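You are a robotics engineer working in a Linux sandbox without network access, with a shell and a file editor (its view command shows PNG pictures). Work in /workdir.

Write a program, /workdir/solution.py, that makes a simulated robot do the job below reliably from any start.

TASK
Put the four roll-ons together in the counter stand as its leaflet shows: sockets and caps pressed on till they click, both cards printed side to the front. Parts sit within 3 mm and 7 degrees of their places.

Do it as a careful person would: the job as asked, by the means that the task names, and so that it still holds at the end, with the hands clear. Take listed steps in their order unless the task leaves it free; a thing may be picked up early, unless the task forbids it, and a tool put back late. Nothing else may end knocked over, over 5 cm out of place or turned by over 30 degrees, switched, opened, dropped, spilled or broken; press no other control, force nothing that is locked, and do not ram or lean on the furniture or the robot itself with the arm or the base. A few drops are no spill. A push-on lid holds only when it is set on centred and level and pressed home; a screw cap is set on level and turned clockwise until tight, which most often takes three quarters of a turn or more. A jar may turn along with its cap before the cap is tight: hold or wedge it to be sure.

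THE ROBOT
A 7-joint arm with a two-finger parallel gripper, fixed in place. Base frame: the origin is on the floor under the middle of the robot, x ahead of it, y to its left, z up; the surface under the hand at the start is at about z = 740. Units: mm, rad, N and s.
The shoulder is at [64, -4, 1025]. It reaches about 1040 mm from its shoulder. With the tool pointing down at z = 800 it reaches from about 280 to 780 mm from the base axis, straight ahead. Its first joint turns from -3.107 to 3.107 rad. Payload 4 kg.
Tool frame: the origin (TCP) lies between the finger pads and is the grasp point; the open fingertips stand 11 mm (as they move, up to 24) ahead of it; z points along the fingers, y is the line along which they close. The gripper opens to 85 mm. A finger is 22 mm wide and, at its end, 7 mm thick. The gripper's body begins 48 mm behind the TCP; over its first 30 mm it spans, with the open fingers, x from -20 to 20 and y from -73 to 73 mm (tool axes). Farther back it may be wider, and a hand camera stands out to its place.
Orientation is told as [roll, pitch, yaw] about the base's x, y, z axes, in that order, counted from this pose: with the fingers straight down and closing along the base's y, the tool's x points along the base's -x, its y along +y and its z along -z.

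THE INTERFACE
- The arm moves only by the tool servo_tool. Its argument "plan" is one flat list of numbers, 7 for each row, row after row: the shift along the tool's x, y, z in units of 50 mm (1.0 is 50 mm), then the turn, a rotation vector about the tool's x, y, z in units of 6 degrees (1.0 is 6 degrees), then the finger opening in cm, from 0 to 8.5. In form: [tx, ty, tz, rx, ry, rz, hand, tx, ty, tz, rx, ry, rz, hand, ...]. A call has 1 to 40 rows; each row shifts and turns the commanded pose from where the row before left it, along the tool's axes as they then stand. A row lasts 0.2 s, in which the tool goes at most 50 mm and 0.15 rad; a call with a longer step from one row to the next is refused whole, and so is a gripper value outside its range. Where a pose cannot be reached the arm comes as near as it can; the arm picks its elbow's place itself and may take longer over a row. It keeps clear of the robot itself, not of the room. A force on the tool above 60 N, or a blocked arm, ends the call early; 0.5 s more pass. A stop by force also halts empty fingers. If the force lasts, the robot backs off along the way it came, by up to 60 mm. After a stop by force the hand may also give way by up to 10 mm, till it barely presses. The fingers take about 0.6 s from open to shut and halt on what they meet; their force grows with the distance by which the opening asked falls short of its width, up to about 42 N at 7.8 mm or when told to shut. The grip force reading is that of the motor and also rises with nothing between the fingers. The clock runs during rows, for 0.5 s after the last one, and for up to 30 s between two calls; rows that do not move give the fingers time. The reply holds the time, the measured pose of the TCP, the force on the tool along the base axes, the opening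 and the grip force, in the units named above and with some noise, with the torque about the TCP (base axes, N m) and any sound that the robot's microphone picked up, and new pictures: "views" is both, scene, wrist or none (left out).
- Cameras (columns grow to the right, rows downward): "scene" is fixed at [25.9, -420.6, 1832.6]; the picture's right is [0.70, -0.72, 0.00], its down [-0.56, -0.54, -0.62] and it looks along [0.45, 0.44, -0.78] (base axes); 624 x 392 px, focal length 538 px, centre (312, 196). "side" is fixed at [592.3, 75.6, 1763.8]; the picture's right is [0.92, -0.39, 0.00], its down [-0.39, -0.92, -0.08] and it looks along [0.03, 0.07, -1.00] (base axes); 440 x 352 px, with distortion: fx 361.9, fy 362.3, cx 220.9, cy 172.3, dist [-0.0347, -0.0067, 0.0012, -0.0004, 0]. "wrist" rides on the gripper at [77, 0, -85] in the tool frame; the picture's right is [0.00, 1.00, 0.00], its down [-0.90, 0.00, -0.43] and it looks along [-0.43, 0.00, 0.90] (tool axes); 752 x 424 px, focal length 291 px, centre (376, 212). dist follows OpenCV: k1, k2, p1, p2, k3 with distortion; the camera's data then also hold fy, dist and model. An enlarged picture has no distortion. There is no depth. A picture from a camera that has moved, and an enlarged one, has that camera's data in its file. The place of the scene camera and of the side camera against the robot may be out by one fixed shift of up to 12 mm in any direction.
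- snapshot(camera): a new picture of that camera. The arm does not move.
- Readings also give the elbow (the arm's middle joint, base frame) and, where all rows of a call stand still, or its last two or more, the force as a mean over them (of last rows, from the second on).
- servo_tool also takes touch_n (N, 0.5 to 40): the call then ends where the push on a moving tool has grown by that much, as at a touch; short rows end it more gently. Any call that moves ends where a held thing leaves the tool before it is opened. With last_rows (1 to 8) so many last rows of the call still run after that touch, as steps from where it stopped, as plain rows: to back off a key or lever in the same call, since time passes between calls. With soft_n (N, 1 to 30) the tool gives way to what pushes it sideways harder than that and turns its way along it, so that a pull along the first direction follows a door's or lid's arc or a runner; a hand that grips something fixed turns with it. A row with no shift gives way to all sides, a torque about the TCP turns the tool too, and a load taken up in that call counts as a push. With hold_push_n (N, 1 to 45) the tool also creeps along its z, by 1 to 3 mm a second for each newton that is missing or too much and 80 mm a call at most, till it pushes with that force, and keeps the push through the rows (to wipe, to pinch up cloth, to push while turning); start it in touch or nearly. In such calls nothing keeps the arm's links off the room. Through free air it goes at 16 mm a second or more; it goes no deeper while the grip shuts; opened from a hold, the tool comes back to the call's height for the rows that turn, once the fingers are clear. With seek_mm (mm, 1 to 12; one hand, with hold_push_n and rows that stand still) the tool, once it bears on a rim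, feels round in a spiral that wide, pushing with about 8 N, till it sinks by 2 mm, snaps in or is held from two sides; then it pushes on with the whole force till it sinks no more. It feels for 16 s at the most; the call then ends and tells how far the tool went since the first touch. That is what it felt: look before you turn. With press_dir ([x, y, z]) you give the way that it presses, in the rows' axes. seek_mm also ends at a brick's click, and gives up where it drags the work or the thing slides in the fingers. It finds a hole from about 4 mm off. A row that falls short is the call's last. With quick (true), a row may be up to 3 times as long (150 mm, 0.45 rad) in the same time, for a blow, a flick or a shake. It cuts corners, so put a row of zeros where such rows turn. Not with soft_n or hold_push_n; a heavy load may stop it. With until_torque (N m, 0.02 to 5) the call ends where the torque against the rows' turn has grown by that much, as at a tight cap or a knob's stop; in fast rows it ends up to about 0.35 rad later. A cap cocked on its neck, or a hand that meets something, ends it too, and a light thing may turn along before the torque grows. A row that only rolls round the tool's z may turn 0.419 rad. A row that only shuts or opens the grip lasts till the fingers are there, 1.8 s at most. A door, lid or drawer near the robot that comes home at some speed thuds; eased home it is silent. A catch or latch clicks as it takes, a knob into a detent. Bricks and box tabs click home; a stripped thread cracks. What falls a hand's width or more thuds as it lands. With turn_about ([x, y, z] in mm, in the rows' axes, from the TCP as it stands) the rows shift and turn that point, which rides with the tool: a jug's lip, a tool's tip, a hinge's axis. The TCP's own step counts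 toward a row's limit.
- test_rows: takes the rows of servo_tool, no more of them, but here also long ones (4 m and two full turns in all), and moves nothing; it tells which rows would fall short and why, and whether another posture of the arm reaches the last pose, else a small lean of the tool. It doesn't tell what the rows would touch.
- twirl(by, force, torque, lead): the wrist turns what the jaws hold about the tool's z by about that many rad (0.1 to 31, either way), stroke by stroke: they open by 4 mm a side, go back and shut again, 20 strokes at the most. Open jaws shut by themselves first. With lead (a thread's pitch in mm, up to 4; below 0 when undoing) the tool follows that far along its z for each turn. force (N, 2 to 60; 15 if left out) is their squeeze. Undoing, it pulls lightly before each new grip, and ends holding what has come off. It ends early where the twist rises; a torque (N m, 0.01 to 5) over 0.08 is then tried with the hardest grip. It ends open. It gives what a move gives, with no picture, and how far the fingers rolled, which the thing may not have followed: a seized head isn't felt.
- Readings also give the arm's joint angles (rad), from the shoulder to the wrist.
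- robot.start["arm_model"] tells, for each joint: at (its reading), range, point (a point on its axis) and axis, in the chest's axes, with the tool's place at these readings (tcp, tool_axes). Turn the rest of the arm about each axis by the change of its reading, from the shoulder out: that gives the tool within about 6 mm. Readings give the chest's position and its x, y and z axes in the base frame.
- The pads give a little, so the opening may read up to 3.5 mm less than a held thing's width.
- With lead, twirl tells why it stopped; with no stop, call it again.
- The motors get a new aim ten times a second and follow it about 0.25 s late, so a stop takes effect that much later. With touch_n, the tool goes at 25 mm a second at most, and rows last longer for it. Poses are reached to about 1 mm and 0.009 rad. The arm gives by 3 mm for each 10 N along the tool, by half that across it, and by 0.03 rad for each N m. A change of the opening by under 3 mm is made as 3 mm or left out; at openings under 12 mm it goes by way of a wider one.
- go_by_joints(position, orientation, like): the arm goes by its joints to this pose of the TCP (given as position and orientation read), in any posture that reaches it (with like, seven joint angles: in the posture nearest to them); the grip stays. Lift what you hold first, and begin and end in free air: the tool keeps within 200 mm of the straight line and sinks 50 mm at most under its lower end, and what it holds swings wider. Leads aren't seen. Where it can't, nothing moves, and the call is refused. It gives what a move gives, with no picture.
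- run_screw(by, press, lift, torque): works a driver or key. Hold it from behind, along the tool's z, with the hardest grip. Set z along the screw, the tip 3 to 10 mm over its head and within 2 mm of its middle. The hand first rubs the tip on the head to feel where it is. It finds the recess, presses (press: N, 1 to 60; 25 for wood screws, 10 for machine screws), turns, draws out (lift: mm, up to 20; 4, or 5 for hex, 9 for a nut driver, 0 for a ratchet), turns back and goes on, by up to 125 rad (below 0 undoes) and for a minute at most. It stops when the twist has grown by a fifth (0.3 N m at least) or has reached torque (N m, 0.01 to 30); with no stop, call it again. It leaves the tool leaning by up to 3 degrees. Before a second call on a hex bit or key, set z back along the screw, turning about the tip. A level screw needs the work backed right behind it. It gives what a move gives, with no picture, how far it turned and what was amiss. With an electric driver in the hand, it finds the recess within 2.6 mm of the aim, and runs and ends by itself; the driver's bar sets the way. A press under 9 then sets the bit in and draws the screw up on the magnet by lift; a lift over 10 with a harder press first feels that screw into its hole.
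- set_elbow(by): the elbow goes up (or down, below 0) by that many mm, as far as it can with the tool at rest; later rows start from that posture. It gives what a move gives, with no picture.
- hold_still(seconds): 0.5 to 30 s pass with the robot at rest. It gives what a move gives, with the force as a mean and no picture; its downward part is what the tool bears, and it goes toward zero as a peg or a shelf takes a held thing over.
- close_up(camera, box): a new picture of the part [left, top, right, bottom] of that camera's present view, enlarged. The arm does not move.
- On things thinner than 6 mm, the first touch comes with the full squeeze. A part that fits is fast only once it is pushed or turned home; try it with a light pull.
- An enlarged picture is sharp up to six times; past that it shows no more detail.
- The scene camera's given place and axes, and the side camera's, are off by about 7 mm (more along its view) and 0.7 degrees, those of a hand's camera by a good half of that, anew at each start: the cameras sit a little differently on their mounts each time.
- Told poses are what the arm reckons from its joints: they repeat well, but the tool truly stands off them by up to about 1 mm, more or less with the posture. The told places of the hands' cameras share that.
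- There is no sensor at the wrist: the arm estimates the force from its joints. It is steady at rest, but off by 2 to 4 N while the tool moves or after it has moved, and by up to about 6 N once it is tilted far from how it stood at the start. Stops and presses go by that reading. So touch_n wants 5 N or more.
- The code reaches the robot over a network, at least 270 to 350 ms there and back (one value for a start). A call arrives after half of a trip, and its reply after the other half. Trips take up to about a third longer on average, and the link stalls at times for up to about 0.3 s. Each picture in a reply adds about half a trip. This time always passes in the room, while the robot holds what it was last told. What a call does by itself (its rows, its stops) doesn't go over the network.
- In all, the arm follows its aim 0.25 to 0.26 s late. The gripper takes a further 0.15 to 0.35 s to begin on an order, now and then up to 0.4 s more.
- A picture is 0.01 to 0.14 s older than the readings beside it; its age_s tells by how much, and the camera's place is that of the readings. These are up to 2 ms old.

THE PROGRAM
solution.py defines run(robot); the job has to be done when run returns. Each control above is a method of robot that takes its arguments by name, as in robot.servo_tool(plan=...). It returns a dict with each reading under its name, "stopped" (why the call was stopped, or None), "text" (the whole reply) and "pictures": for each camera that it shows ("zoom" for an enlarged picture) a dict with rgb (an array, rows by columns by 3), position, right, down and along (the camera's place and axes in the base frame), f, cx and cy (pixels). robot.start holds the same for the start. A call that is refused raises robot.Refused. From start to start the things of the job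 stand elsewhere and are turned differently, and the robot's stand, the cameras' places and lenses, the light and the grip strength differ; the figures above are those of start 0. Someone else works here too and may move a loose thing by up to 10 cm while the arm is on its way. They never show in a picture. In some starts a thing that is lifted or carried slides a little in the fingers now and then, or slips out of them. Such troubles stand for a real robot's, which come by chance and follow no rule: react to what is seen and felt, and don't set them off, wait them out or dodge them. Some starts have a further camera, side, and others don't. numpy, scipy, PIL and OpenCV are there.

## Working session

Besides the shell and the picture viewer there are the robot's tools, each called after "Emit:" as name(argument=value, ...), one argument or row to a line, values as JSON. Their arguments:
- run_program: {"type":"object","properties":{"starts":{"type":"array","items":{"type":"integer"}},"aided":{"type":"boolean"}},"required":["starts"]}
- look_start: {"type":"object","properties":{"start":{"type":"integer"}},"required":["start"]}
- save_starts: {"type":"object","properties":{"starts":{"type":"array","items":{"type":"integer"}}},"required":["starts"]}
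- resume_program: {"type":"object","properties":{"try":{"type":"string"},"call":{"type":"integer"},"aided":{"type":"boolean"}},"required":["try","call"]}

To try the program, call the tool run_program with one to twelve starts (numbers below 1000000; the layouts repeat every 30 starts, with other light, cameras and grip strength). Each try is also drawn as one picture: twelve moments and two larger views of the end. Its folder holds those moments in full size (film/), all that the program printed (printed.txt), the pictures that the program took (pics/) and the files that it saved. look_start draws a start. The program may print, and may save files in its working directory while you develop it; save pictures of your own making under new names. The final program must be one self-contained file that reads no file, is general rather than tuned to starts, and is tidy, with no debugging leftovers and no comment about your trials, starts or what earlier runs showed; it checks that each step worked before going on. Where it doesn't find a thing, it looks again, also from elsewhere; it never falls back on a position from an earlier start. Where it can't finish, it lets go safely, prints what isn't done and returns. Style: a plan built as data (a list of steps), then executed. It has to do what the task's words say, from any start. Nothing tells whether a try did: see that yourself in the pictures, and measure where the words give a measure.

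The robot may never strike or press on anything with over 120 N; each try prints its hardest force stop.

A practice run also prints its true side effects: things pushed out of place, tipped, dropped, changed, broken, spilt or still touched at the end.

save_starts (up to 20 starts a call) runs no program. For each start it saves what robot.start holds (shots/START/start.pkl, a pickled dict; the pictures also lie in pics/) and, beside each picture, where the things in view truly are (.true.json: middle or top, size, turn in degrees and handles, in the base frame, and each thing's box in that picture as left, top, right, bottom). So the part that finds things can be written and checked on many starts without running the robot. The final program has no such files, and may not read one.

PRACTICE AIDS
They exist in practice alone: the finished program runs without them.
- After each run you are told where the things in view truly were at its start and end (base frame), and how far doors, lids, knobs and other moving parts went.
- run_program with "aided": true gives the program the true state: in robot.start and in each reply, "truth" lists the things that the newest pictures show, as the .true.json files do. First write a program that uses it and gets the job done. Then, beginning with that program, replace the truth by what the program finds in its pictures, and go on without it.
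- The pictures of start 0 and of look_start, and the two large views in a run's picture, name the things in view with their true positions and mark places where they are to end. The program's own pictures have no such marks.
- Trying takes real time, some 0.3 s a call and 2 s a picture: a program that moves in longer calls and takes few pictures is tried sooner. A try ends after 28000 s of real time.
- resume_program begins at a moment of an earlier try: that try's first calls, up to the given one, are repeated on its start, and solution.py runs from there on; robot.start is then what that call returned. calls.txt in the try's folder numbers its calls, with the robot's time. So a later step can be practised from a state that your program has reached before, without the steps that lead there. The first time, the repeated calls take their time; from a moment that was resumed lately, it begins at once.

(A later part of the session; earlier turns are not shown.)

```bash
cd /workdir/dev/src; cat 10_* 20_* 30_*
```

```text
import itertools
from collections import namedtuple
from functools import cached_property, lru_cache

import cv2
import numpy as np
from scipy import ndimage
from scipy.spatial.transform import Rotation


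# ---------------------------------------------------------------- frames (4 x 4, mm and rad)

X, Y, Z = np.eye(3)


def frame(position=(0, 0, 0), turn=(0, 0, 0)):
    """The frame at a position, turned by a rotation vector or matrix."""
    T = np.eye(4)
    turn = np.asarray(turn, float)
    T[:3, :3] = turn if turn.ndim == 2 else cv2.Rodrigues(turn)[0]
    T[:3, 3] = position
    return T


def inverse(T):
    return frame(-T[:3, 3] @ T[:3, :3], T[:3, :3].T)


def apply(T, points):
    return np.asarray(points, float) @ T[:3, :3].T + T[:3, 3]


def shifted(T, by):
    return frame(by) @ T


def turn_of(T):
    return Rotation.from_matrix(T[:3, :3]).as_rotvec()


def heading(T):
    return np.arctan2(T[1, 0], T[0, 0])


def tilt_of(T):
    return np.arccos(np.clip(T[2, 2], -1, 1))


def wrap(angle):
    return (angle + np.pi) % (2 * np.pi) - np.pi


def length(v):
    return np.sqrt(np.sum(np.square(v), axis=-1))


def unit(v):
    return v / np.maximum(length(v), 1e-9)[..., None]


def direction(angle):
    return np.stack([np.cos(angle), np.sin(angle), np.zeros_like(angle)], axis=-1)


# ---------------------------------------------------------------- solids and their edges
# An edge sample is a row: point, tangent, the way across the edge, and the hue that falls
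# off in that way (all zeros where any change of colour will do).

PLAIN = np.zeros(3)
GREEN = np.array([-1.0, 1.0, 0.0])
RED = np.array([1.0, -1.0, 0.0])
WHITE = np.array([-0.5, 0.0, 0.7])
YELLOW = np.array([0.25, 0.25, -0.5])
BRIGHT = np.array([0.2, 0.2, 0.2])


def samples(points, tangent, across, hue):
    return np.hstack([np.broadcast_to(a, points.shape) for a in (points, tangent, across, hue)])


def segment(a, b, across, hue=PLAIN, step=4.0):
    a, b = np.asarray(a, float), np.asarray(b, float)
    n = max(2, int(length(b - a) / step))
    points = a + (b - a) * ((np.arange(n) + 0.5) / n)[:, None]
    return samples(points, unit(b - a), across, hue)


def ring(centre, radius, hue=PLAIN, across=None, step=2.0):
    out = direction(np.linspace(0, 2 * np.pi, max(12, int(2 * np.pi * radius / step)), False))
    return samples(np.asarray(centre) + radius * out, np.cross(Z, out),
                   out if across is None else across, hue)


def carried(edges, T):
    turned = (edges[:, :9].reshape(-1, 3, 3) @ T[:3, :3].T).reshape(-1, 9)
    return np.hstack([turned[:, :3] + T[:3, 3], turned[:, 3:], edges[:, 9:]])


def clip_rays(start, way, low, high):
    """The stretch of start + t * way, 0 < t < 1, that lies between the bounds."""
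    way = np.where(np.abs(way) < 1e-9, 1e-9, way)
    a, b = (low - start) / way, (high - start) / way
    return np.maximum(np.minimum(a, b).max(1), 0), np.minimum(np.maximum(a, b).min(1), 1)


class Box:
    def __init__(self, xs, ys, zs):
        self.low, self.high = np.sort(np.array([xs, ys, zs], float), axis=1).T

    def distance(self, points):
        q = np.maximum(self.low - points, points - self.high)
        return length(np.maximum(q, 0)) + np.minimum(q.max(-1), 0)

    def hides(self, points, eye, margin):
        enter, leave = clip_rays(points, eye - points, self.low - margin, self.high + margin)
        return enter < leave

    def surface(self, step):
        axes = [np.linspace(a, b, 1 + int(np.ceil((b - a) / step)))
                for a, b in zip(self.low, self.high)]
        grid = np.stack(np.meshgrid(*axes), -1).reshape(-1, 3)
        return grid[self.distance(grid) > -1e-6]

    def edges(self, eye, hue, creases=False, step=4.0):
        """The outline as seen from the eye, and with creases the edges inside it."""
        found, bounds = [], {-1: self.low, 1: self.high}
        for (i, j), si, sj in itertools.product(((0, 1), (1, 2), (2, 0)), (-1, 1), (-1, 1)):
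            facing = sum(int(s * (eye[k] - bounds[s][k]) > 0) for k, s in ((i, si), (j, sj)))
            if facing == 1 or (facing == 2 and creases):
                ends, across = np.array([self.low, self.high]), np.zeros(3)
                ends[:, i], ends[:, j], across[i], across[j] = bounds[si][i], bounds[sj][j], si, sj
                found.append(segment(*ends, across, hue if facing == 1 else PLAIN, step))
        return np.vstack(found)


class Round:
    """A convex solid turned about z from a profile of (radius, height), foot first."""

    def __init__(self, profile, at=(0, 0, 0)):
        self.profile, self.at = np.array(profile, float), np.array(at, float)
        self.radius, self.low, self.high = self.profile[:, 0].max(), profile[0][1], profile[-1][1]

    def distance(self, points):
        p = points - self.at
        q = np.stack([length(p[..., :2]) - self.radius,
                      np.maximum(self.low - p[..., 2], p[..., 2] - self.high)], -1)
        return length(np.maximum(q, 0)) + np.minimum(q.max(-1), 0)

    def hides(self, points, eye, margin):
        start, way = points - self.at, eye - points
        enter, leave = clip_rays(start[:, 2:], way[:, 2:], self.low - margin, self.high + margin)
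        t = -np.sum(start[:, :2] * way[:, :2], 1) / np.maximum(np.sum(way[:, :2] ** 2, 1), 1e-9)
        nearest = start + np.clip(t, enter, leave)[:, None] * way
        return (enter < leave) & (length(nearest[:, :2]) < self.radius + margin)

    def surface(self, step):
        return np.vstack([ring(self.at + z * Z, self.radius, step=step)[:, :3] for z in
                          np.linspace(self.low, self.high, 2 + int((self.high - self.low) / step))])

    def edges(self, eye, hue, ends=(True, True), step=2.0):
        """The outline as seen from the eye; ends tells whether foot and top count."""
        eye, found = eye - self.at, []
        rise = unit(np.diff(self.profile, axis=0))
        normals = np.vstack([[0, -1], rise[:, ::-1] * [1, -1], [0, 1]])
        for k, (r, z) in enumerate(self.profile):
            if (k == 0 and not ends[0]) or (k == len(rise) and not ends[1]):
                continue
            rim = ring(z * Z, r, hue, step=step)
            below, above = (n[0] * rim[:, 6:9] + n[1] * Z for n in normals[k:k + 2])
            rim[:, 6:9] = below + above
            sight = eye - rim[:, :3]
            found.append(rim[np.sum(below * sight, 1) * np.sum(above * sight, 1) < 0])
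        for (r0, z0), (r1, z1), (nr, nz) in zip(self.profile, self.profile[1:], normals[1:]):
            cosine = (nr * r0 + nz * (z0 - eye[2])) / max(nr * length(eye[:2]), 1e-9)
            if abs(cosine) < 1:
                for out in direction(np.arctan2(eye[1], eye[0]) + np.arccos(cosine) * np.array([-1, 1])):
                    found.append(segment(r0 * out + z0 * Z, r1 * out + z1 * Z, nr * out + nz * Z, hue, step))
        found = np.vstack(found + [np.zeros((0, 12))])
        found[:, :3] += self.at
        return found


def near_side(rim, eye):
    """The samples of a ring round the z axis that lie on the wall facing the eye."""
    return rim[np.sum(unit(rim[:, :3] * [1, 1, 0]) * unit(eye - rim[:, :3]), 1) > 0.2]
# ---------------------------------------------------------------- the parts

class Shape:
    """A part's form in its own frame: the origin under its middle, z up.

    It is searched for by its paint, which fills its outline (half length, half width) at a level.
    """
    solids = screens = ()
    turned = flat = False


class Stand(Shape):
    """x runs along the row of wells and y to the back."""
    name, paint, level, outline, count = 'stand', 'wood', 16, (128, 56), 1
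    deck, height = 16.0, 32.0
    screens = (Box((-127.2, 127.2), (-55.5, 55.5), (3, deck)), Box((-128, 128), (34, 56), (deck, 32)),
               Box((-45, 45), (-56, -36), (deck, 26)))
    pegs = tuple(Round([(4, 16), (4, 25), (2, 28)], (x, 0, 0)) for x in (-114, 114))
    solids = screens + pegs

    def edges(self, eye):
        found = [self.screens[0].edges(eye, RED)] + [p.edges(eye, PLAIN, (False, False)) for p in self.pegs]
        for block, half in zip(self.screens[1:], (90.5, 30.75)):
            top, y = block.high[2], (block.low[1] + block.high[1]) / 2
            edges = block.edges(eye, PLAIN, True)
            found.append(edges[edges[:, 2] > top - 0.01])
            found += [segment((s * half, y - 1.5, top - 1.2), (s * half, y + 1.5, top - 1.2), s * X, -BRIGHT, 0.5)
                      for s in (-1, 1)]
        return np.vstack(found)


class Plate(Shape):
    name, paint, level, outline, count = 'plate', 'green', 10, (126, 27), 1
    wells, height = (-81, -27, 27, 81), 16.0
    solids = screens = (Box((-125.6, 125.6), (-26.7, 26.7), (2, height)),)

    def edges(self, eye):
        holes = [(x, 19.15) for x in self.wells] + [(-114, 4.3), (114, 4.3)]
        return np.vstack([self.solids[0].edges(eye, GREEN)] + [ring((x, 0, self.height), r, -GREEN) for x, r in holes])


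class Bottle(Shape):
    name, paint, level, outline, count = 'bottle', 'dark', 56, (15, 15), 4
    turned, height, radius = True, 64.0, 18.6
    label, neck = Round([(radius, 18.8), (radius, 46.8)]), Round([(15, 57), (15, 63.6)])
    solids = (Round([(radius, 0), (radius, 52)]), Round([(15, 52), (15, height)]))

    def edges(self, eye):
        bands = [near_side(ring(z * Z, self.radius, hue, way * Z, 1.5), eye)
                 for z, hue, way in ((18.8, GREEN, -1), (22.8, BRIGHT, -1), (42.8, BRIGHT, 1), (46.8, GREEN, 1))]
        return np.vstack(bands + [self.label.edges(eye, PLAIN, (False, False)), ring(63.9 * Z, 13.5, -BRIGHT),
                                  self.neck.edges(eye, -BRIGHT, (False, True))])


class Socket(Shape):
    name, paint, level, outline, count = 'socket', 'white', 13, (14, 14), 4
    turned, height, radius = True, 20.0, 15.35
    cup = Round([(13.6, 5.6), (radius, 8), (radius, 18.2), (14.42, height)])
    solids = (cup, Round([(13, 0), (13, 6)]))

    def edges(self, eye):
        return np.vstack([self.cup.edges(eye, WHITE, (False, False), 1.5), ring(self.height * Z, 14.42, BRIGHT, step=1.5),
                          ring(self.height * Z, 13.32, -BRIGHT, step=1.5)])


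class Ball(Shape):
    name, paint, level, outline, count = 'ball', 'white', 14, (12, 12), 4
    turned, height, radius = True, 25.0, 12.5
    solids = (Round([(radius, 0), (radius, height)]),)

    def edges(self, eye):
        middle = self.radius * Z
        away, w = length(eye - middle), unit(eye - middle)
        u = unit(np.cross(w, X + 0.1 * Y))
        outline = ring(self.radius ** 2 / away * Z, self.radius * np.sqrt(1 - (self.radius / away) ** 2), WHITE, step=1.0)
        return carried(outline, frame(middle, np.array([u, np.cross(w, u), w]).T))


class Cap(Shape):
    name, paint, level, outline, count = 'cap', 'orange', 20, (18, 18), 4
    turned, height, radius = True, 39.5, 18.2
    solids = (Round([(radius, 0.6), (radius, 35.3), (17.33, height)]),)

    def edges(self, eye):
        return np.vstack([self.solids[0].edges(eye, RED, step=1.5), near_side(ring(self.height * Z, 17.33, step=1.5), eye)])


class Card(Shape):
    """Upright, x along its foot and the print facing -y."""
    count, flat = 1, True

    def __init__(self, name, paint, hue, half, height):
        self.name, self.paint, self.hue, self.half, self.height = name, paint, hue, half, height
        self.level, self.outline = 19 + height / 2, (half, 3)
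        self.solids = (Box((-half, half), (-1.4, 1.4), (0, height)),)

    def edges(self, eye):
        return self.solids[0].edges(eye, self.hue, step=self.half / 30)


class Pads(Shape):
    """The pads of the open fingers, in the tool's frame."""
    lines = (((11, 49.3, -23), (11, 49.3, 4), Y, PLAIN), ((11, 44.2, -23), (11, 44.2, 4), Y, -BRIGHT),
             ((-11, 42.7, -23), (-11, 42.7, 2), -Y, -BRIGHT), ((-4, 42.7, 11), (4, 42.7, 11), -Y, -BRIGHT),
             ((9, 45, 10.35), (9, 49, 10.35), Z, PLAIN), ((11, 45, -26.5), (11, 49, -26.5), Z, -BRIGHT))

    def edges(self, eye):
        return np.vstack([segment(a * flip, b * flip, across * flip, hue, 0.8)
                          for flip in np.array([(1, 1, 1), (1, -1, 1)]) for a, b, across, hue in self.lines])


STAND, PLATE, BOTTLE, SOCKET, BALL, CAP = Stand(), Plate(), Bottle(), Socket(), Ball(), Cap()
HEADER, TICKET = Card('header card', 'green', GREEN, 90, 125), Card('ticket', 'yellow', YELLOW, 30, 40)


# ---------------------------------------------------------------- the hand

def knuckle(opening):
    """Where a finger's link meets the finger, as the tool's y and z."""
    return np.array([opening / 2 + 7.5, np.sqrt(57.5 ** 2 - (opening / 2 - 5.7) ** 2) - 77.5])


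def fingertip(opening):
    return knuckle(opening)[1] + 44.5


def finger_solids(opening):
    """The fingers and their links as (solid, pose) pairs in the tool's frame."""
    gap, joint, tip = opening / 2, knuckle(opening), fingertip(opening)
    swing = 0.8 * (1 - opening / 85)
    crank = np.array([30.6, -83.5]) + 31.7 * direction(swing - 0.12)[:2]
    heel = joint + (18, -6.5)
    found = []
    for side in (np.eye(4), frame(turn=np.pi * Z)):
        for solid in (Box((-11, 11), (gap, gap + 7.5), (tip - 38, tip)),
                      Box((-8, 8), (gap + 7.5, gap + 14), (tip - 38, tip - 10))):
            found.append((solid, side))
        for a, b, half in (((13.2, -77.5), joint, 19.5), (joint, heel, 14), (heel, crank, 14), ((30.6, -83.5), crank, 14)):
            way = np.subtract(b, a)
            found.append((Box((-half, half), (-6, length(way) + 6), (-6.5, 6.5)),
                          side @ frame((0, *a), np.arctan2(way[1], way[0]) * X)))
    return found + [(Box((-20, 20), (-30, 30), (-100, -64)), np.eye(4))]


HAND_BODY = np.vstack([solid.surface(14) for solid in (
    Round([(42, -140), (42, -80)]), Round([(46, -310), (46, -140)]), Box((55, 107), (-22, 22), (-116, -73)),
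    Box((-65, -35), (-22, 22), (-130, -85)), Box((40, 85), (-45, 45), (-185, -140)))])


@lru_cache(None)
def hand_points(opening):
    """Points all over the hand, in the tool's frame."""
    return np.vstack([apply(pose, solid.surface(13)) for solid, pose in finger_solids(opening)] + [HAND_BODY])
# ---------------------------------------------------------------- pictures

CAMERA_IN_TOOL = frame((76.9, 0, -84.1), np.array([[0, 1, 0], [-0.9027, 0, -0.4303], [-0.4303, 0, 0.9027]]).T)


class Camera:
    """What is learnt about a camera: how it truly sits, and how the table looks to it."""

    def __init__(self):
        self.mount = np.eye(4)
        self.table_colour = np.array([180.0, 150.0, 105.0])


def table_colour(rgb):
    """The commonest light tan in a picture."""
    pixels = rgb[::3, ::3].reshape(-1, 3).astype(float)
    pixels = pixels[pixels.min(1) > 40]
    tints = np.log(pixels[:, [0, 2]] / pixels[:, 1:2])
    tint = np.array([0.19, -0.35])
    for width in (0.2, 0.12, 0.08, 0.05, 0.05):
        near = length((tints - tint) * [1.5, 1]) < width
        tint = np.median(tints[near], axis=0) if near.any() else tint
    return np.median(pixels[near], axis=0)


def sort_colours(colours):
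    """A mask for each paint that occurs on the table."""
    light = colours.mean(2) + 0.02
    red = (colours[..., 0] - colours[..., 1]) / light
    blue = (colours[..., 2] - colours[..., :2].mean(2)) / light
    table = (np.abs(red) < 0.1) & (np.abs(blue) < 0.14) & (light > 0.3)
    light = light / (np.median(light[table]) if table.mean() > 0.05 else 1)
    warm = (red > 0.17) & (red > -0.4 * blue)
    orange = warm & (light > 0.35) & (light + red - blue > 1.45)
    return {'table': table,
            'white': (blue > 0.17) & (np.abs(red + 0.1) < 0.1) & (light > 0.6),
            'orange': orange,
            'wood': warm & (light > 0.15) & ~orange,
            'green': (red < -0.3) & (blue < 0.5) & (light > 0.15),
            'yellow': (blue < -0.5) & (red > -0.15) & ~warm & (light > 0.35),
            'dark': (light < 0.36) & (red > -0.25)}


class View:
    """One picture, with colours scaled so that the table is grey."""

    def __init__(self, picture, camera, opening=None):
        axes = np.array([picture['right'], picture['down'], picture['along']]).T
        self.told = frame(picture['position'], Rotation.from_matrix(axes).as_matrix())
        self.camera, self.rgb, self.f = camera, picture['rgb'], picture['f']
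        self.centre = np.array([picture['cx'], picture['cy']]) - 0.5
        self.size = np.array(self.rgb.shape[1::-1])
        self.tool = self.told @ inverse(CAMERA_IN_TOOL)
        self.hand = [] if opening is None else [(s, self.tool @ T) for s, T in finger_solids(opening)]

    @property
    def pose(self):
        return self.told @ self.camera.mount

    @cached_property
    def colours(self):
        return cv2.GaussianBlur((self.rgb / self.camera.table_colour).astype(np.float32), (0, 0), 0.6)

    @cached_property
    def free(self):
        """1 where the fingers do not block the view."""
        mask = np.ones(self.rgb.shape[:2], np.float32)
        for solid, pose in self.hand:
            corners = self.project(apply(pose, solid.surface(100)))
            cv2.fillConvexPoly(mask, cv2.convexHull(np.clip(corners, -1e4, 1e4).astype(np.int32)), 0)
        return cv2.erode(mask, np.ones((9, 9)))

    @cached_property
    def paints(self):
        return {name: mask * self.free for name, mask in sort_colours(self.colours).items()}

    def pixels(self, local):
        return self.centre + self.f * local[..., :2] / np.maximum(local[..., 2:], 1e-3)

    def project(self, points):
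        return self.pixels(apply(inverse(self.pose), points))

    def shows(self, pixels, border=0):
        return np.all((pixels >= border) & (pixels <= self.size - 1 - border), axis=-1)

    def rays(self, pixels):
        flat = (pixels - self.centre) / self.f
        return np.concatenate([flat, np.ones(flat.shape[:-1] + (1,))], -1) @ self.pose[:3, :3].T

    def on_level(self, pixels, z):
        rays, eye = self.rays(pixels), self.pose[:3, 3]
        return eye + rays * ((z - eye[2]) / np.minimum(rays[..., 2], -1e-3))[..., None]


def read(image, pixels, outside=0):
    at = np.clip(pixels, -1e4, 1e4).astype(np.float32)
    return cv2.remap(image, at[..., 0], at[..., 1], cv2.INTER_LINEAR, borderValue=outside)


def hidden(points, eye, solids, margin):
    """Which points lie behind one of the (solid, pose) pairs."""
    out = np.zeros(len(points), bool)
    for solid, pose in solids:
        back = inverse(pose)
        out |= solid.hides(apply(back, points), apply(back, eye), margin)
    return out


# ---------------------------------------------------------------- fitting shapes to edges

Sighting = namedtuple('Sighting', 'view camera shape pose blockers')
Match = namedtuple('Match', 'points normals targets scale weight')


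def match_edges(sighting, reach):
    """Looks across each visible model edge, up to reach mm, for its edge in the picture."""
    view, camera, shape, pose, blockers = sighting
    eye = apply(inverse(pose), camera[:3, 3])
    edges = shape.edges(eye)
    lifted = edges[:, :3] + 4 * unit(eye - edges[:, :3])
    seen = ~hidden(lifted, eye, [(s, np.eye(4)) for s in shape.screens], -0.3)
    seen &= ~hidden(apply(pose, lifted), camera[:3, 3], blockers, 0.6)
    local = inverse(camera) @ pose
    seen &= view.shows(view.pixels(apply(local, edges[:, :3])), 4)
    points, tangent, across, hue = np.split(edges[seen], 4, axis=1)
    if not len(points):
        return Match(points, np.zeros((0, 2)), np.zeros((0, 2)), np.zeros(0), np.zeros(0))
    at, ahead, beside = (view.pixels(apply(local, points + 0.2 * d)) for d in (0, tangent, across))
    along = unit(ahead - at)
    normals = along[:, ::-1] * [1, -1]
    normals *= np.where(np.sum(normals * (beside - at), 1) < 0, -1, 1)[:, None]
    scale = view.f / apply(local, points)[:, 2]
    span = max(reach * np.median(scale), 2.0)
    step = max(0.5, span / 16)
    offsets = step * np.arange(-int(span / step) - 4, int(span / step) + 5)
    lines = at[:, None] + offsets[:, None] * normals[:, None]
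    colours = view.colours
    profile = sum(read(colours, lines + k * along[:, None]) for k in (-1.5, 0, 1.5)) / 3
    fall = -4 * ndimage.gaussian_filter1d(profile, 1.3, axis=1, order=1)
    strength = np.where(hue.any(1)[:, None], np.sum(fall * hue[:, None], 2), 0.4 * length(fall))
    strength /= np.sqrt(np.maximum(profile.mean((1, 2)), 0.2))[:, None]
    left, mid, right = strength[:, 2:-4], strength[:, 3:-3], strength[:, 4:-2]
    peak = (mid >= left) & (mid > right) & (mid > 0.025) & view.shows(lines[:, 3:-3], 2)
    best = np.argmax(peak * np.sqrt(np.abs(mid)) / (1 + (offsets[3:-3] / span) ** 2), axis=1)
    left, mid, right, peak = (a[np.arange(len(best)), best] for a in (left, mid, right, peak))
    offset = offsets[3:-3][best] + step * 0.5 * (right - left) / np.maximum(2 * mid - left - right, 1e-6)
    return Match(points, normals, at + (peak * offset)[:, None] * normals, scale, peak * np.clip(mid / 0.1, 0, 1))


def misses(sighting, match):
    """How far, in mm, the model's edges are from those found in the picture."""
    at = sighting.view.pixels(apply(inverse(sighting.camera) @ sighting.pose, match.points))
    return np.sum((at - match.targets) * match.normals, 1) / match.scale


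def align(sightings, spread, reaches):
    """Finds the numbers x, each about as large as its spread, with which sightings(x) fit.

    Returns x and, for each sighting, how many edge samples fit and how many were in view.
    """
    spread = np.asarray(spread, float)
    x, free = np.zeros(len(spread)), np.flatnonzero(spread)
    for reach in reaches:
        matches = [match_edges(s, reach) for s in sightings(x)]
        weight = np.concatenate([m.weight for m in matches])
        noise = np.maximum(reach / 4, 0.3 / np.concatenate([m.scale for m in matches]))

        def errors(x):
            return np.concatenate([misses(s, m) for s, m in zip(sightings(x), matches)]) / noise

        now = errors(x)
        slope = np.array([errors(x + 0.01 * spread * (np.arange(len(x)) == k)) - now for k in free]).T / 0.01
        move = np.zeros(len(free))
        for _ in range(8):
            trust = 0.25 * weight / (1 + (now + slope @ move) ** 2)
            move = -np.linalg.solve((slope.T * trust) @ slope + np.eye(len(free)),
                                    (slope.T * trust) @ now + x[free] / spread[free])
        x[free] += move * spread[free]
    counts = [(np.sum((m.weight > 0) & (np.abs(misses(s, m)) < np.maximum(reach / 2, 0.8 / m.scale))), len(m.weight))
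              for s, m in zip(sightings(x), matches)]
    return x, np.array(counts)


Fit = namedtuple('Fit', 'pose share seen')
SLIDE = (10, 10, 0, 0, 0, 0)
SLIDE_AND_TURN = (10, 10, 0, 0, 0, 0.2)


def fit(shape, pose, views, spread, reaches=(5, 3, 1.5, 0.8), blockers=(), about=None):
    """Moves a shape until its edges fit the views, along and about its own axes or the given ones."""
    about = pose if about is None else about
    rest = inverse(about) @ pose

    def sightings(x):
        moved = about @ frame(x[:3], x[3:]) @ rest
        return [Sighting(v, v.pose, shape, moved, v.hand + list(blockers)) for v in views]

    x, counts = align(sightings, spread, reaches)
    good, seen = counts.sum(0)
    return Fit(sightings(x)[0].pose, good / max(seen, 1), seen)
```

```bash
cd /workdir/dev/src; cat 40_* 50_* 60_*
```

```text
def calibrate(camera, place, views):
    """Finds how the hand camera sits, from the finger pads and the stand seen from all round.

    Returns the fit of the stand, whose place is given roughly and either way round.
    """
    def sightings(x, stand=None):
        mount = camera.mount @ frame(x[:3], x[3:6])
        found = [Sighting(v, v.told @ mount, Pads(), v.tool, []) for v in views[:3]]
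        return found + [Sighting(v, v.told @ frame(sway) @ mount, STAND, stand @ frame(x[6:9], x[9] * Z), v.hand)
                        for v, sway in zip(views, x[10:].reshape(-1, 3))]

    x, _ = align(sightings, [4] * 3 + [0.004] * 3, (8, 5, 3, 2, 1, 0.5))
    camera.mount = camera.mount @ frame(x[:3], x[3:6])
    spread, results = [2] * 3 + [0.01] * 3 + [8, 8, 2, 0.1] + [0.4] * 3 * len(views), []
    for stand in (place, place @ frame(turn=np.pi * Z)):
        x, counts = align(lambda x: sightings(x, stand), spread, (9, 6, 3, 1.5, 1, 0.6))
        good, seen = counts[3:].sum(0)
        results.append((Fit(stand @ frame(x[6:9], x[9] * Z), good / max(seen, 1), seen), frame(x[:3], x[3:6])))
        note('calibrate', round(good / seen, 2), seen)
    found, correction = max(results, key=lambda r: r[0].share)
    camera.mount = camera.mount @ correction
    return found
# ---------------------------------------------------------------- finding things on the table

CELL, RACK_HEIGHT = 4.0, 31.0
GRID = np.stack(np.meshgrid(np.arange(120, 1120, CELL), np.arange(-720, 720, CELL), [0.0], indexing='ij'), -1)[:, :, 0]


def evidence(views, paint, z):
    """For each cell of the grid at height z, the share of the views in which it has the paint."""
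    painted = seen = 0
    for view in views:
        pixels = view.project(GRID + z * Z)
        painted, seen = painted + read(view.paints[paint], pixels), seen + read(view.free, pixels)
    return painted / np.maximum(seen, 1.3)


@lru_cache(None)
def stencil(outline, turned, angle):
    """Weights that reward paint within an outline and penalise paint just outside it."""
    size = int((length(np.array(outline)) + 24) / CELL)
    offsets = CELL * np.moveaxis(np.mgrid[-size:size + 1, -size:size + 1, :1], 0, -1)[:, :, 0]
    local = np.abs(apply(frame(turn=-angle * Z), offsets))[..., :2]
    outside = length(local) - outline[0] if turned else (local - outline).max(-1)
    inner, outer = outside < 0, (outside > 8) & (outside < 20)
    return (inner / inner.sum() - outer / outer.sum()).astype(np.float32)


def candidates(shape, views, level):
    """The likeliest places of a shape by its paint, as (score, pose)."""
    paint = evidence(views, shape.paint, level + shape.level)
    angles = [0.0] if shape.turned else np.radians(np.arange(0, 180, 4))
    scores = np.array([cv2.filter2D(paint, -1, stencil(shape.outline, shape.turned, a)) for a in angles])
    best, found = scores.max(0), []
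    while best.max() > 0.2 and len(found) < 2 * shape.count + 2:
        cell = np.unravel_index(best.argmax(), best.shape)
        found.append((best[cell], frame(GRID[cell] + level * Z, angles[scores[:, cell[0], cell[1]].argmax()] * Z)))
        best[length(GRID - GRID[cell]) < max(24, shape.outline[0] / 2)] = 0
    return found


class Thing:
    def __init__(self, shape, pose):
        self.shape, self.pose = shape, pose

    @property
    def solids(self):
        return [(solid, self.pose) for solid in self.shape.solids]

    @property
    def middle(self):
        return apply(self.pose, self.shape.height / 2 * Z)

    @property
    def size(self):
        return length(np.array([*self.shape.outline, self.shape.height / 2]))

    def distance(self, points):
        local = apply(inverse(self.pose), points)
        return np.min([solid.distance(local) for solid in self.shape.solids], axis=0)


def rack(card):
    """What hides the foot of a card that stands in its rack."""
    return [(Box((-300, 300), (-10, 10), (-8, 23)), card)]


def identify(shape, place, views, blockers):
    """The best fit of a shape near a place that its paint suggests."""
    if shape.flat:
        starts = [place @ frame((x, 0, 8)) for x in (0, -shape.half / 3, shape.half / 3)]
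        starts = [fit(shape, s, views, (20, 20, 0, 0.03, 0, 0.3), shape.half / np.array([3, 4.5, 7, 11]), rack(s)).pose
                  for s in starts]
        fits = [fit(shape, s, views, (5, 5, 0, 0.03, 0, 0.1), (5, 3, 1.5), blockers + rack(s)) for s in starts]
    else:
        starts = [place, place @ frame(turn=np.pi * Z)] if shape is STAND else [place]
        spread = (10, 10, 5 * (shape is BALL), 0, 0, 0.2 * (not shape.turned))
        fits = [fit(shape, s, views, spread, (8, 5, 3, 1.5), blockers) for s in starts]
    return max(fits, key=lambda f: f.share)


def print_side(card, views, blockers):
    """Above 0 where the print is on the side that the card's pose has it, below 0 where it is not."""
    shape, votes = card.shape, 0
    face = np.stack(np.meshgrid(np.linspace(4 - shape.half, shape.half - 4, 100), 0, np.linspace(25, shape.height - 3, 40)), -1)
    for view in views:
        eye = view.pose[:3, 3]
        facing = -unit(eye - card.middle) @ card.pose[:3, 1]
        points = apply(card.pose, face.reshape(-1, 3) - 1.4 * np.sign(facing) * Y)
        pixels = view.project(points)[None]
        seen = (read(view.free, pixels)[0] > 0.9) & ~hidden(points, eye, blockers, 2)
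        if abs(facing) > 0.25 and seen.mean() > 0.25:
            tints = unit(read(view.colours, pixels)[0][seen])
            printed = np.mean(length(tints - np.median(tints, axis=0)) > 0.12)
            note('print', round(facing, 2), round(seen.mean(), 2), round(printed, 3))
            votes += facing * (1 if printed > 0.025 else -1)
    return votes


class Bench:
    """What is known of the table: the parts, and how high anything else may stand."""

    def __init__(self):
        self.level, self.loose, self.built = 740.0, [], {}
        self.cells = GRID[::2, ::2]
        self.clutter = np.full(self.cells.shape[:2], 320.0)

    @cached_property
    def room(self):
        """The distance to the clutter from each point of a grid over the table; negative within it."""
        solid = self.clutter[..., None] > 2 * CELL * np.arange(60) + CELL
        solid[self.clutter >= 320] = True
        return 2 * CELL * np.where(solid, 0.5 - ndimage.distance_transform_edt(solid),
                                   ndimage.distance_transform_edt(~solid) - 0.5)

    def things(self, *without):
        return [t for t in self.loose + list(self.built.values()) if t not in without]

    def blockers(self, *without):
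        return [solid for thing in self.things(*without) for solid in thing.solids]

    def carve(self, view):
        """Wherever the table shows, nothing stands in the line of sight."""
        patches = ndimage.label(cv2.erode(cv2.medianBlur(view.paints['table'], 3), np.ones((5, 5))))[0]
        areas = np.bincount(patches.ravel(), patches.ravel() > 0)
        table = (areas > max(areas.max() / 5, 4000))[patches].astype(np.float32)
        for z in np.arange(0, min(320, view.pose[2, 3] - self.level - 50), 10):
            free = read(table, view.project(self.cells + (self.level + z) * Z)) > 0.5
            self.clutter[free] = np.minimum(self.clutter[free], z)
        for thing in self.things():
            berth, height = (50, RACK_HEIGHT) if thing.shape.flat and thing in self.loose else (16, 0)
            near = thing.distance(self.cells + thing.middle[2] * Z) < berth
            self.clutter[near] = np.minimum(self.clutter[near], height)
        vars(self).pop('room', None)

    def search(self, shapes, views):
        """Replaces what is known of these loose parts by what the views show."""
        self.loose = [t for t in self.loose if t.shape not in shapes]
        found = []
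        for shape in shapes:
            for score, place in candidates(shape, views, self.level):
                best = identify(shape, place, views, self.blockers())
                if best.share > 0.45 and best.seen > 40:
                    found.append((score * best.share, Thing(shape, best.pose)))
        for _, thing in sorted(found, key=lambda f: -f[0]):
            known = self.things()
            if (sum(t.shape is thing.shape for t in known) < thing.shape.count
                    and all(t.distance(thing.middle * [1, 1, 0] + (self.level + 12) * Z) > 5 for t in known)):
                self.loose.append(thing)

    def risk(self, poses, points, without=()):
        """For each pose, how badly the points carried by it crowd what is on the table."""
        points = np.array([apply(pose, points) for pose in poses])
        risk = 1000.0 * (points[..., 2].min(1) < self.level + 1)
        for thing in self.things(*without):
            near = length(points - thing.middle) < thing.size + 25
            gaps = np.full(near.shape, np.inf)
            gaps[near] = thing.distance(points[near])
            risk += (np.maximum(14 - gaps.min(1), 0) / 4) ** 2 + 1000 * (gaps.min(1) < 1)
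        cells = (points - self.cells[0, 0] - self.level * Z) / (2 * CELL)
        gaps = ndimage.map_coordinates(self.room, np.moveaxis(cells, -1, 0), order=1, mode='nearest')
        return risk + (np.maximum(14 - gaps.min(1), 0) / 6) ** 2
# ---------------------------------------------------------------- the arm

SHOULDER = np.array([60.0, 0, 1025])
UPPER_ARM, FOREARM, HAND = 420.8, 314.4, 309.5
DOWN = frame(turn=np.pi * Y)


def tool_frame(position, spin, lean=(0, 0)):
    """The tool spun about the vertical, then leant so that the fingers point along lean."""
    return frame(position, (lean[1], -lean[0], 0)) @ frame(turn=spin * Z) @ DOWN


def bearing(point):
    return np.arctan2(point[1] - SHOULDER[1], point[0] - SHOULDER[0])


def attitude(T, roll=0.0):
    """Position, spin and lean of a tool frame, with the spin nearest to that roll of the wrist."""
    lean = np.arccos(np.clip(-T[2, 2], -1, 1)) * unit(T[:2, 2])
    spin = heading(frame(turn=(-lean[1], lean[0], 0)) @ T @ DOWN)
    near = bearing(T[:3, 3]) + roll - np.pi
    return np.array([*T[:3, 3], near + wrap(spin - near), *lean])


def reachable(T, margin=1.0):
    """Whether the arm, elbow up, has this pose well away from its limits and singular postures."""
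    wrist = T[:3, 3] - HAND * T[:3, 2] - SHOULDER
    span = length(wrist)
    if not 243 + 22 * margin < span < 734 - 10 * margin:
        return False
    upper, fore = (np.arcsin(wrist[2] / span) + way * np.arccos((a ** 2 + span ** 2 - b ** 2) / (2 * a * span))
                   for way, a, b in ((1, UPPER_ARM, FOREARM), (-1, FOREARM, UPPER_ARM)))
    x, y, z = (np.cos(fore) * unit(wrist * [1, 1, 0]) + np.sin(fore) * Z) @ T[:3, :3]
    roll = max(abs(np.arctan2(y, x)), abs(attitude(T)[3] - bearing(T[:3, 3]) + np.pi))
    return np.cos(upper) > 0.1 * margin and 0.15 * margin < np.arccos(z) < 2.04 - 0.1 * margin and roll < 3.1 - 0.3 * margin


def between(start, goals, step, roll=0.0):
    """Tool frames through the goals, at most step mm and 0.13 rad apart."""
    start, poses = attitude(start, roll), []
    for end in map(attitude, goals):
        count = int(np.ceil(max(length((end - start)[:3]) / step, length((end - start)[3:]) / 0.13, 1e-6)))
        poses += [tool_frame(at[:3], at[3], at[4:]) for at in np.linspace(start, end, count + 1)[1:]]
        start = end
    return poses


class Arm:
    """Moves the tool between frames and keeps the newest readings.

    Rows count from the commanded pose, which is never told: aim is the estimate of it.
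    """

    def __init__(self, robot):
        self.robot, self.camera, self.heard = robot, Camera(), []
        self.take(robot.start)
        self.aim, self.opening = self.pose, min(85.0, self.width)

    def take(self, reply):
        turn = Rotation.from_euler('xyz', reply['orientation']).as_matrix()
        self.pose = frame(reply['position'], turn) @ DOWN
        self.width, self.joints, self.elbow = reply['width'], reply['joint angles'], np.array(reply['elbow'])
        self.roll = self.joints[6]
        self.heard += [reply['heard']] if reply.get('heard') else []
        self.stopped = reply['stopped']

    def send(self, poses, rest, **options):
        """Runs through the poses and rests; tells whether the tool stands at the last one."""
        poses = [self.aim] + poses
        poses += poses[-1:] * rest
        for first in range(0, len(poses) - 1, 40):
            rows = [inverse(a) @ b for a, b in zip(poses[first:first + 40], poses[first + 1:])]
            plan = [[*row[:3, 3] / 50, *turn_of(row) / np.radians(6), self.opening / 10] for row in rows]
            self.take(self.robot.servo_tool(plan=np.ravel(plan).tolist(), **options))
            error = inverse(poses[first + len(rows)]) @ self.pose
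            if self.stopped or length(error[:3, 3]) > 10:
                break
        error = inverse(poses[-1]) @ self.pose
        turned, there = length(turn_of(error)) < 0.02, length(error[:3, 3]) < 2
        if turned and there and not self.stopped:
            self.aim = poses[-1] @ frame(0.25 * error[:3, 3], 0.25 * turn_of(error))
            return True
        self.aim = frame(self.pose[:3, 3], (poses[-1] if turned else self.pose)[:3, :3])
        return False

    def move(self, *goals, step=40, rest=2, **options):
        """Goes through the goals; tells whether it got there without a stop."""
        if self.send(between(self.aim, goals, step, self.roll), rest, **options):
            return True
        return not self.stopped and self.send(between(self.aim, goals[-1:], step, self.roll), rest, **options)

    def open_to(self, opening):
        self.opening, aim = float(np.clip(opening, 0, 85)), self.aim
        self.send([], 1)
        self.aim = aim

    def raise_elbow(self):
        """Brings the elbow back on top where it has drifted to a side."""
        if abs((self.elbow - SHOULDER) @ np.cross(Z, direction(bearing(apply(self.pose, -HAND * Z))))) > 50:
            self.take(self.robot.set_elbow(by=400))
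            self.aim = self.pose

    def unwind(self):
        """Takes the plain posture for the present pose, if the joints are wound against each other."""
        if max(abs(self.joints[2]), abs(self.joints[4])) > 0.9:
            turn = Rotation.from_matrix((self.pose @ DOWN)[:3, :3]).as_euler('xyz')
            self.take(self.robot.go_by_joints(position=self.pose[:3, 3].tolist(), orientation=turn.tolist(),
                                              like=[0, 0.3, 0, 1.6, 0, 0.8, 0]))
            self.aim = self.pose

    def clicked(self):
        return any(word in sound for sound in self.heard for word in ('snap', 'click'))

    def push(self, force, **options):
        """Presses straight down, whichever way the tool leans."""
        self.send([], 4, hold_push_n=force, press_dir=(-self.aim[2, :3]).tolist(), **options)

    def view(self, around=None, radius=0):
        """A picture from the hand; with a point, an enlarged one of what lies within radius of it."""
        if around is None:
            return View(self.robot.snapshot(camera='wrist')['pictures']['wrist'], self.camera, self.width)
        x, y, z = apply(inverse(self.pose @ CAMERA_IN_TOOL @ self.camera.mount), around)
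        size = np.array([752, 424])
        half = size / 2 * np.clip(291 * radius / max(z, 1) / 212, 1 / 6, 1)
        middle = np.clip(size / 2 + 291 * np.array([x, y]) / max(z, 1), half, size - half)
        box = np.round([*middle - half, *middle + half]).astype(int).tolist()
        return View(self.robot.close_up(camera='wrist', box=box)['pictures']['zoom'], self.camera, self.width)
```

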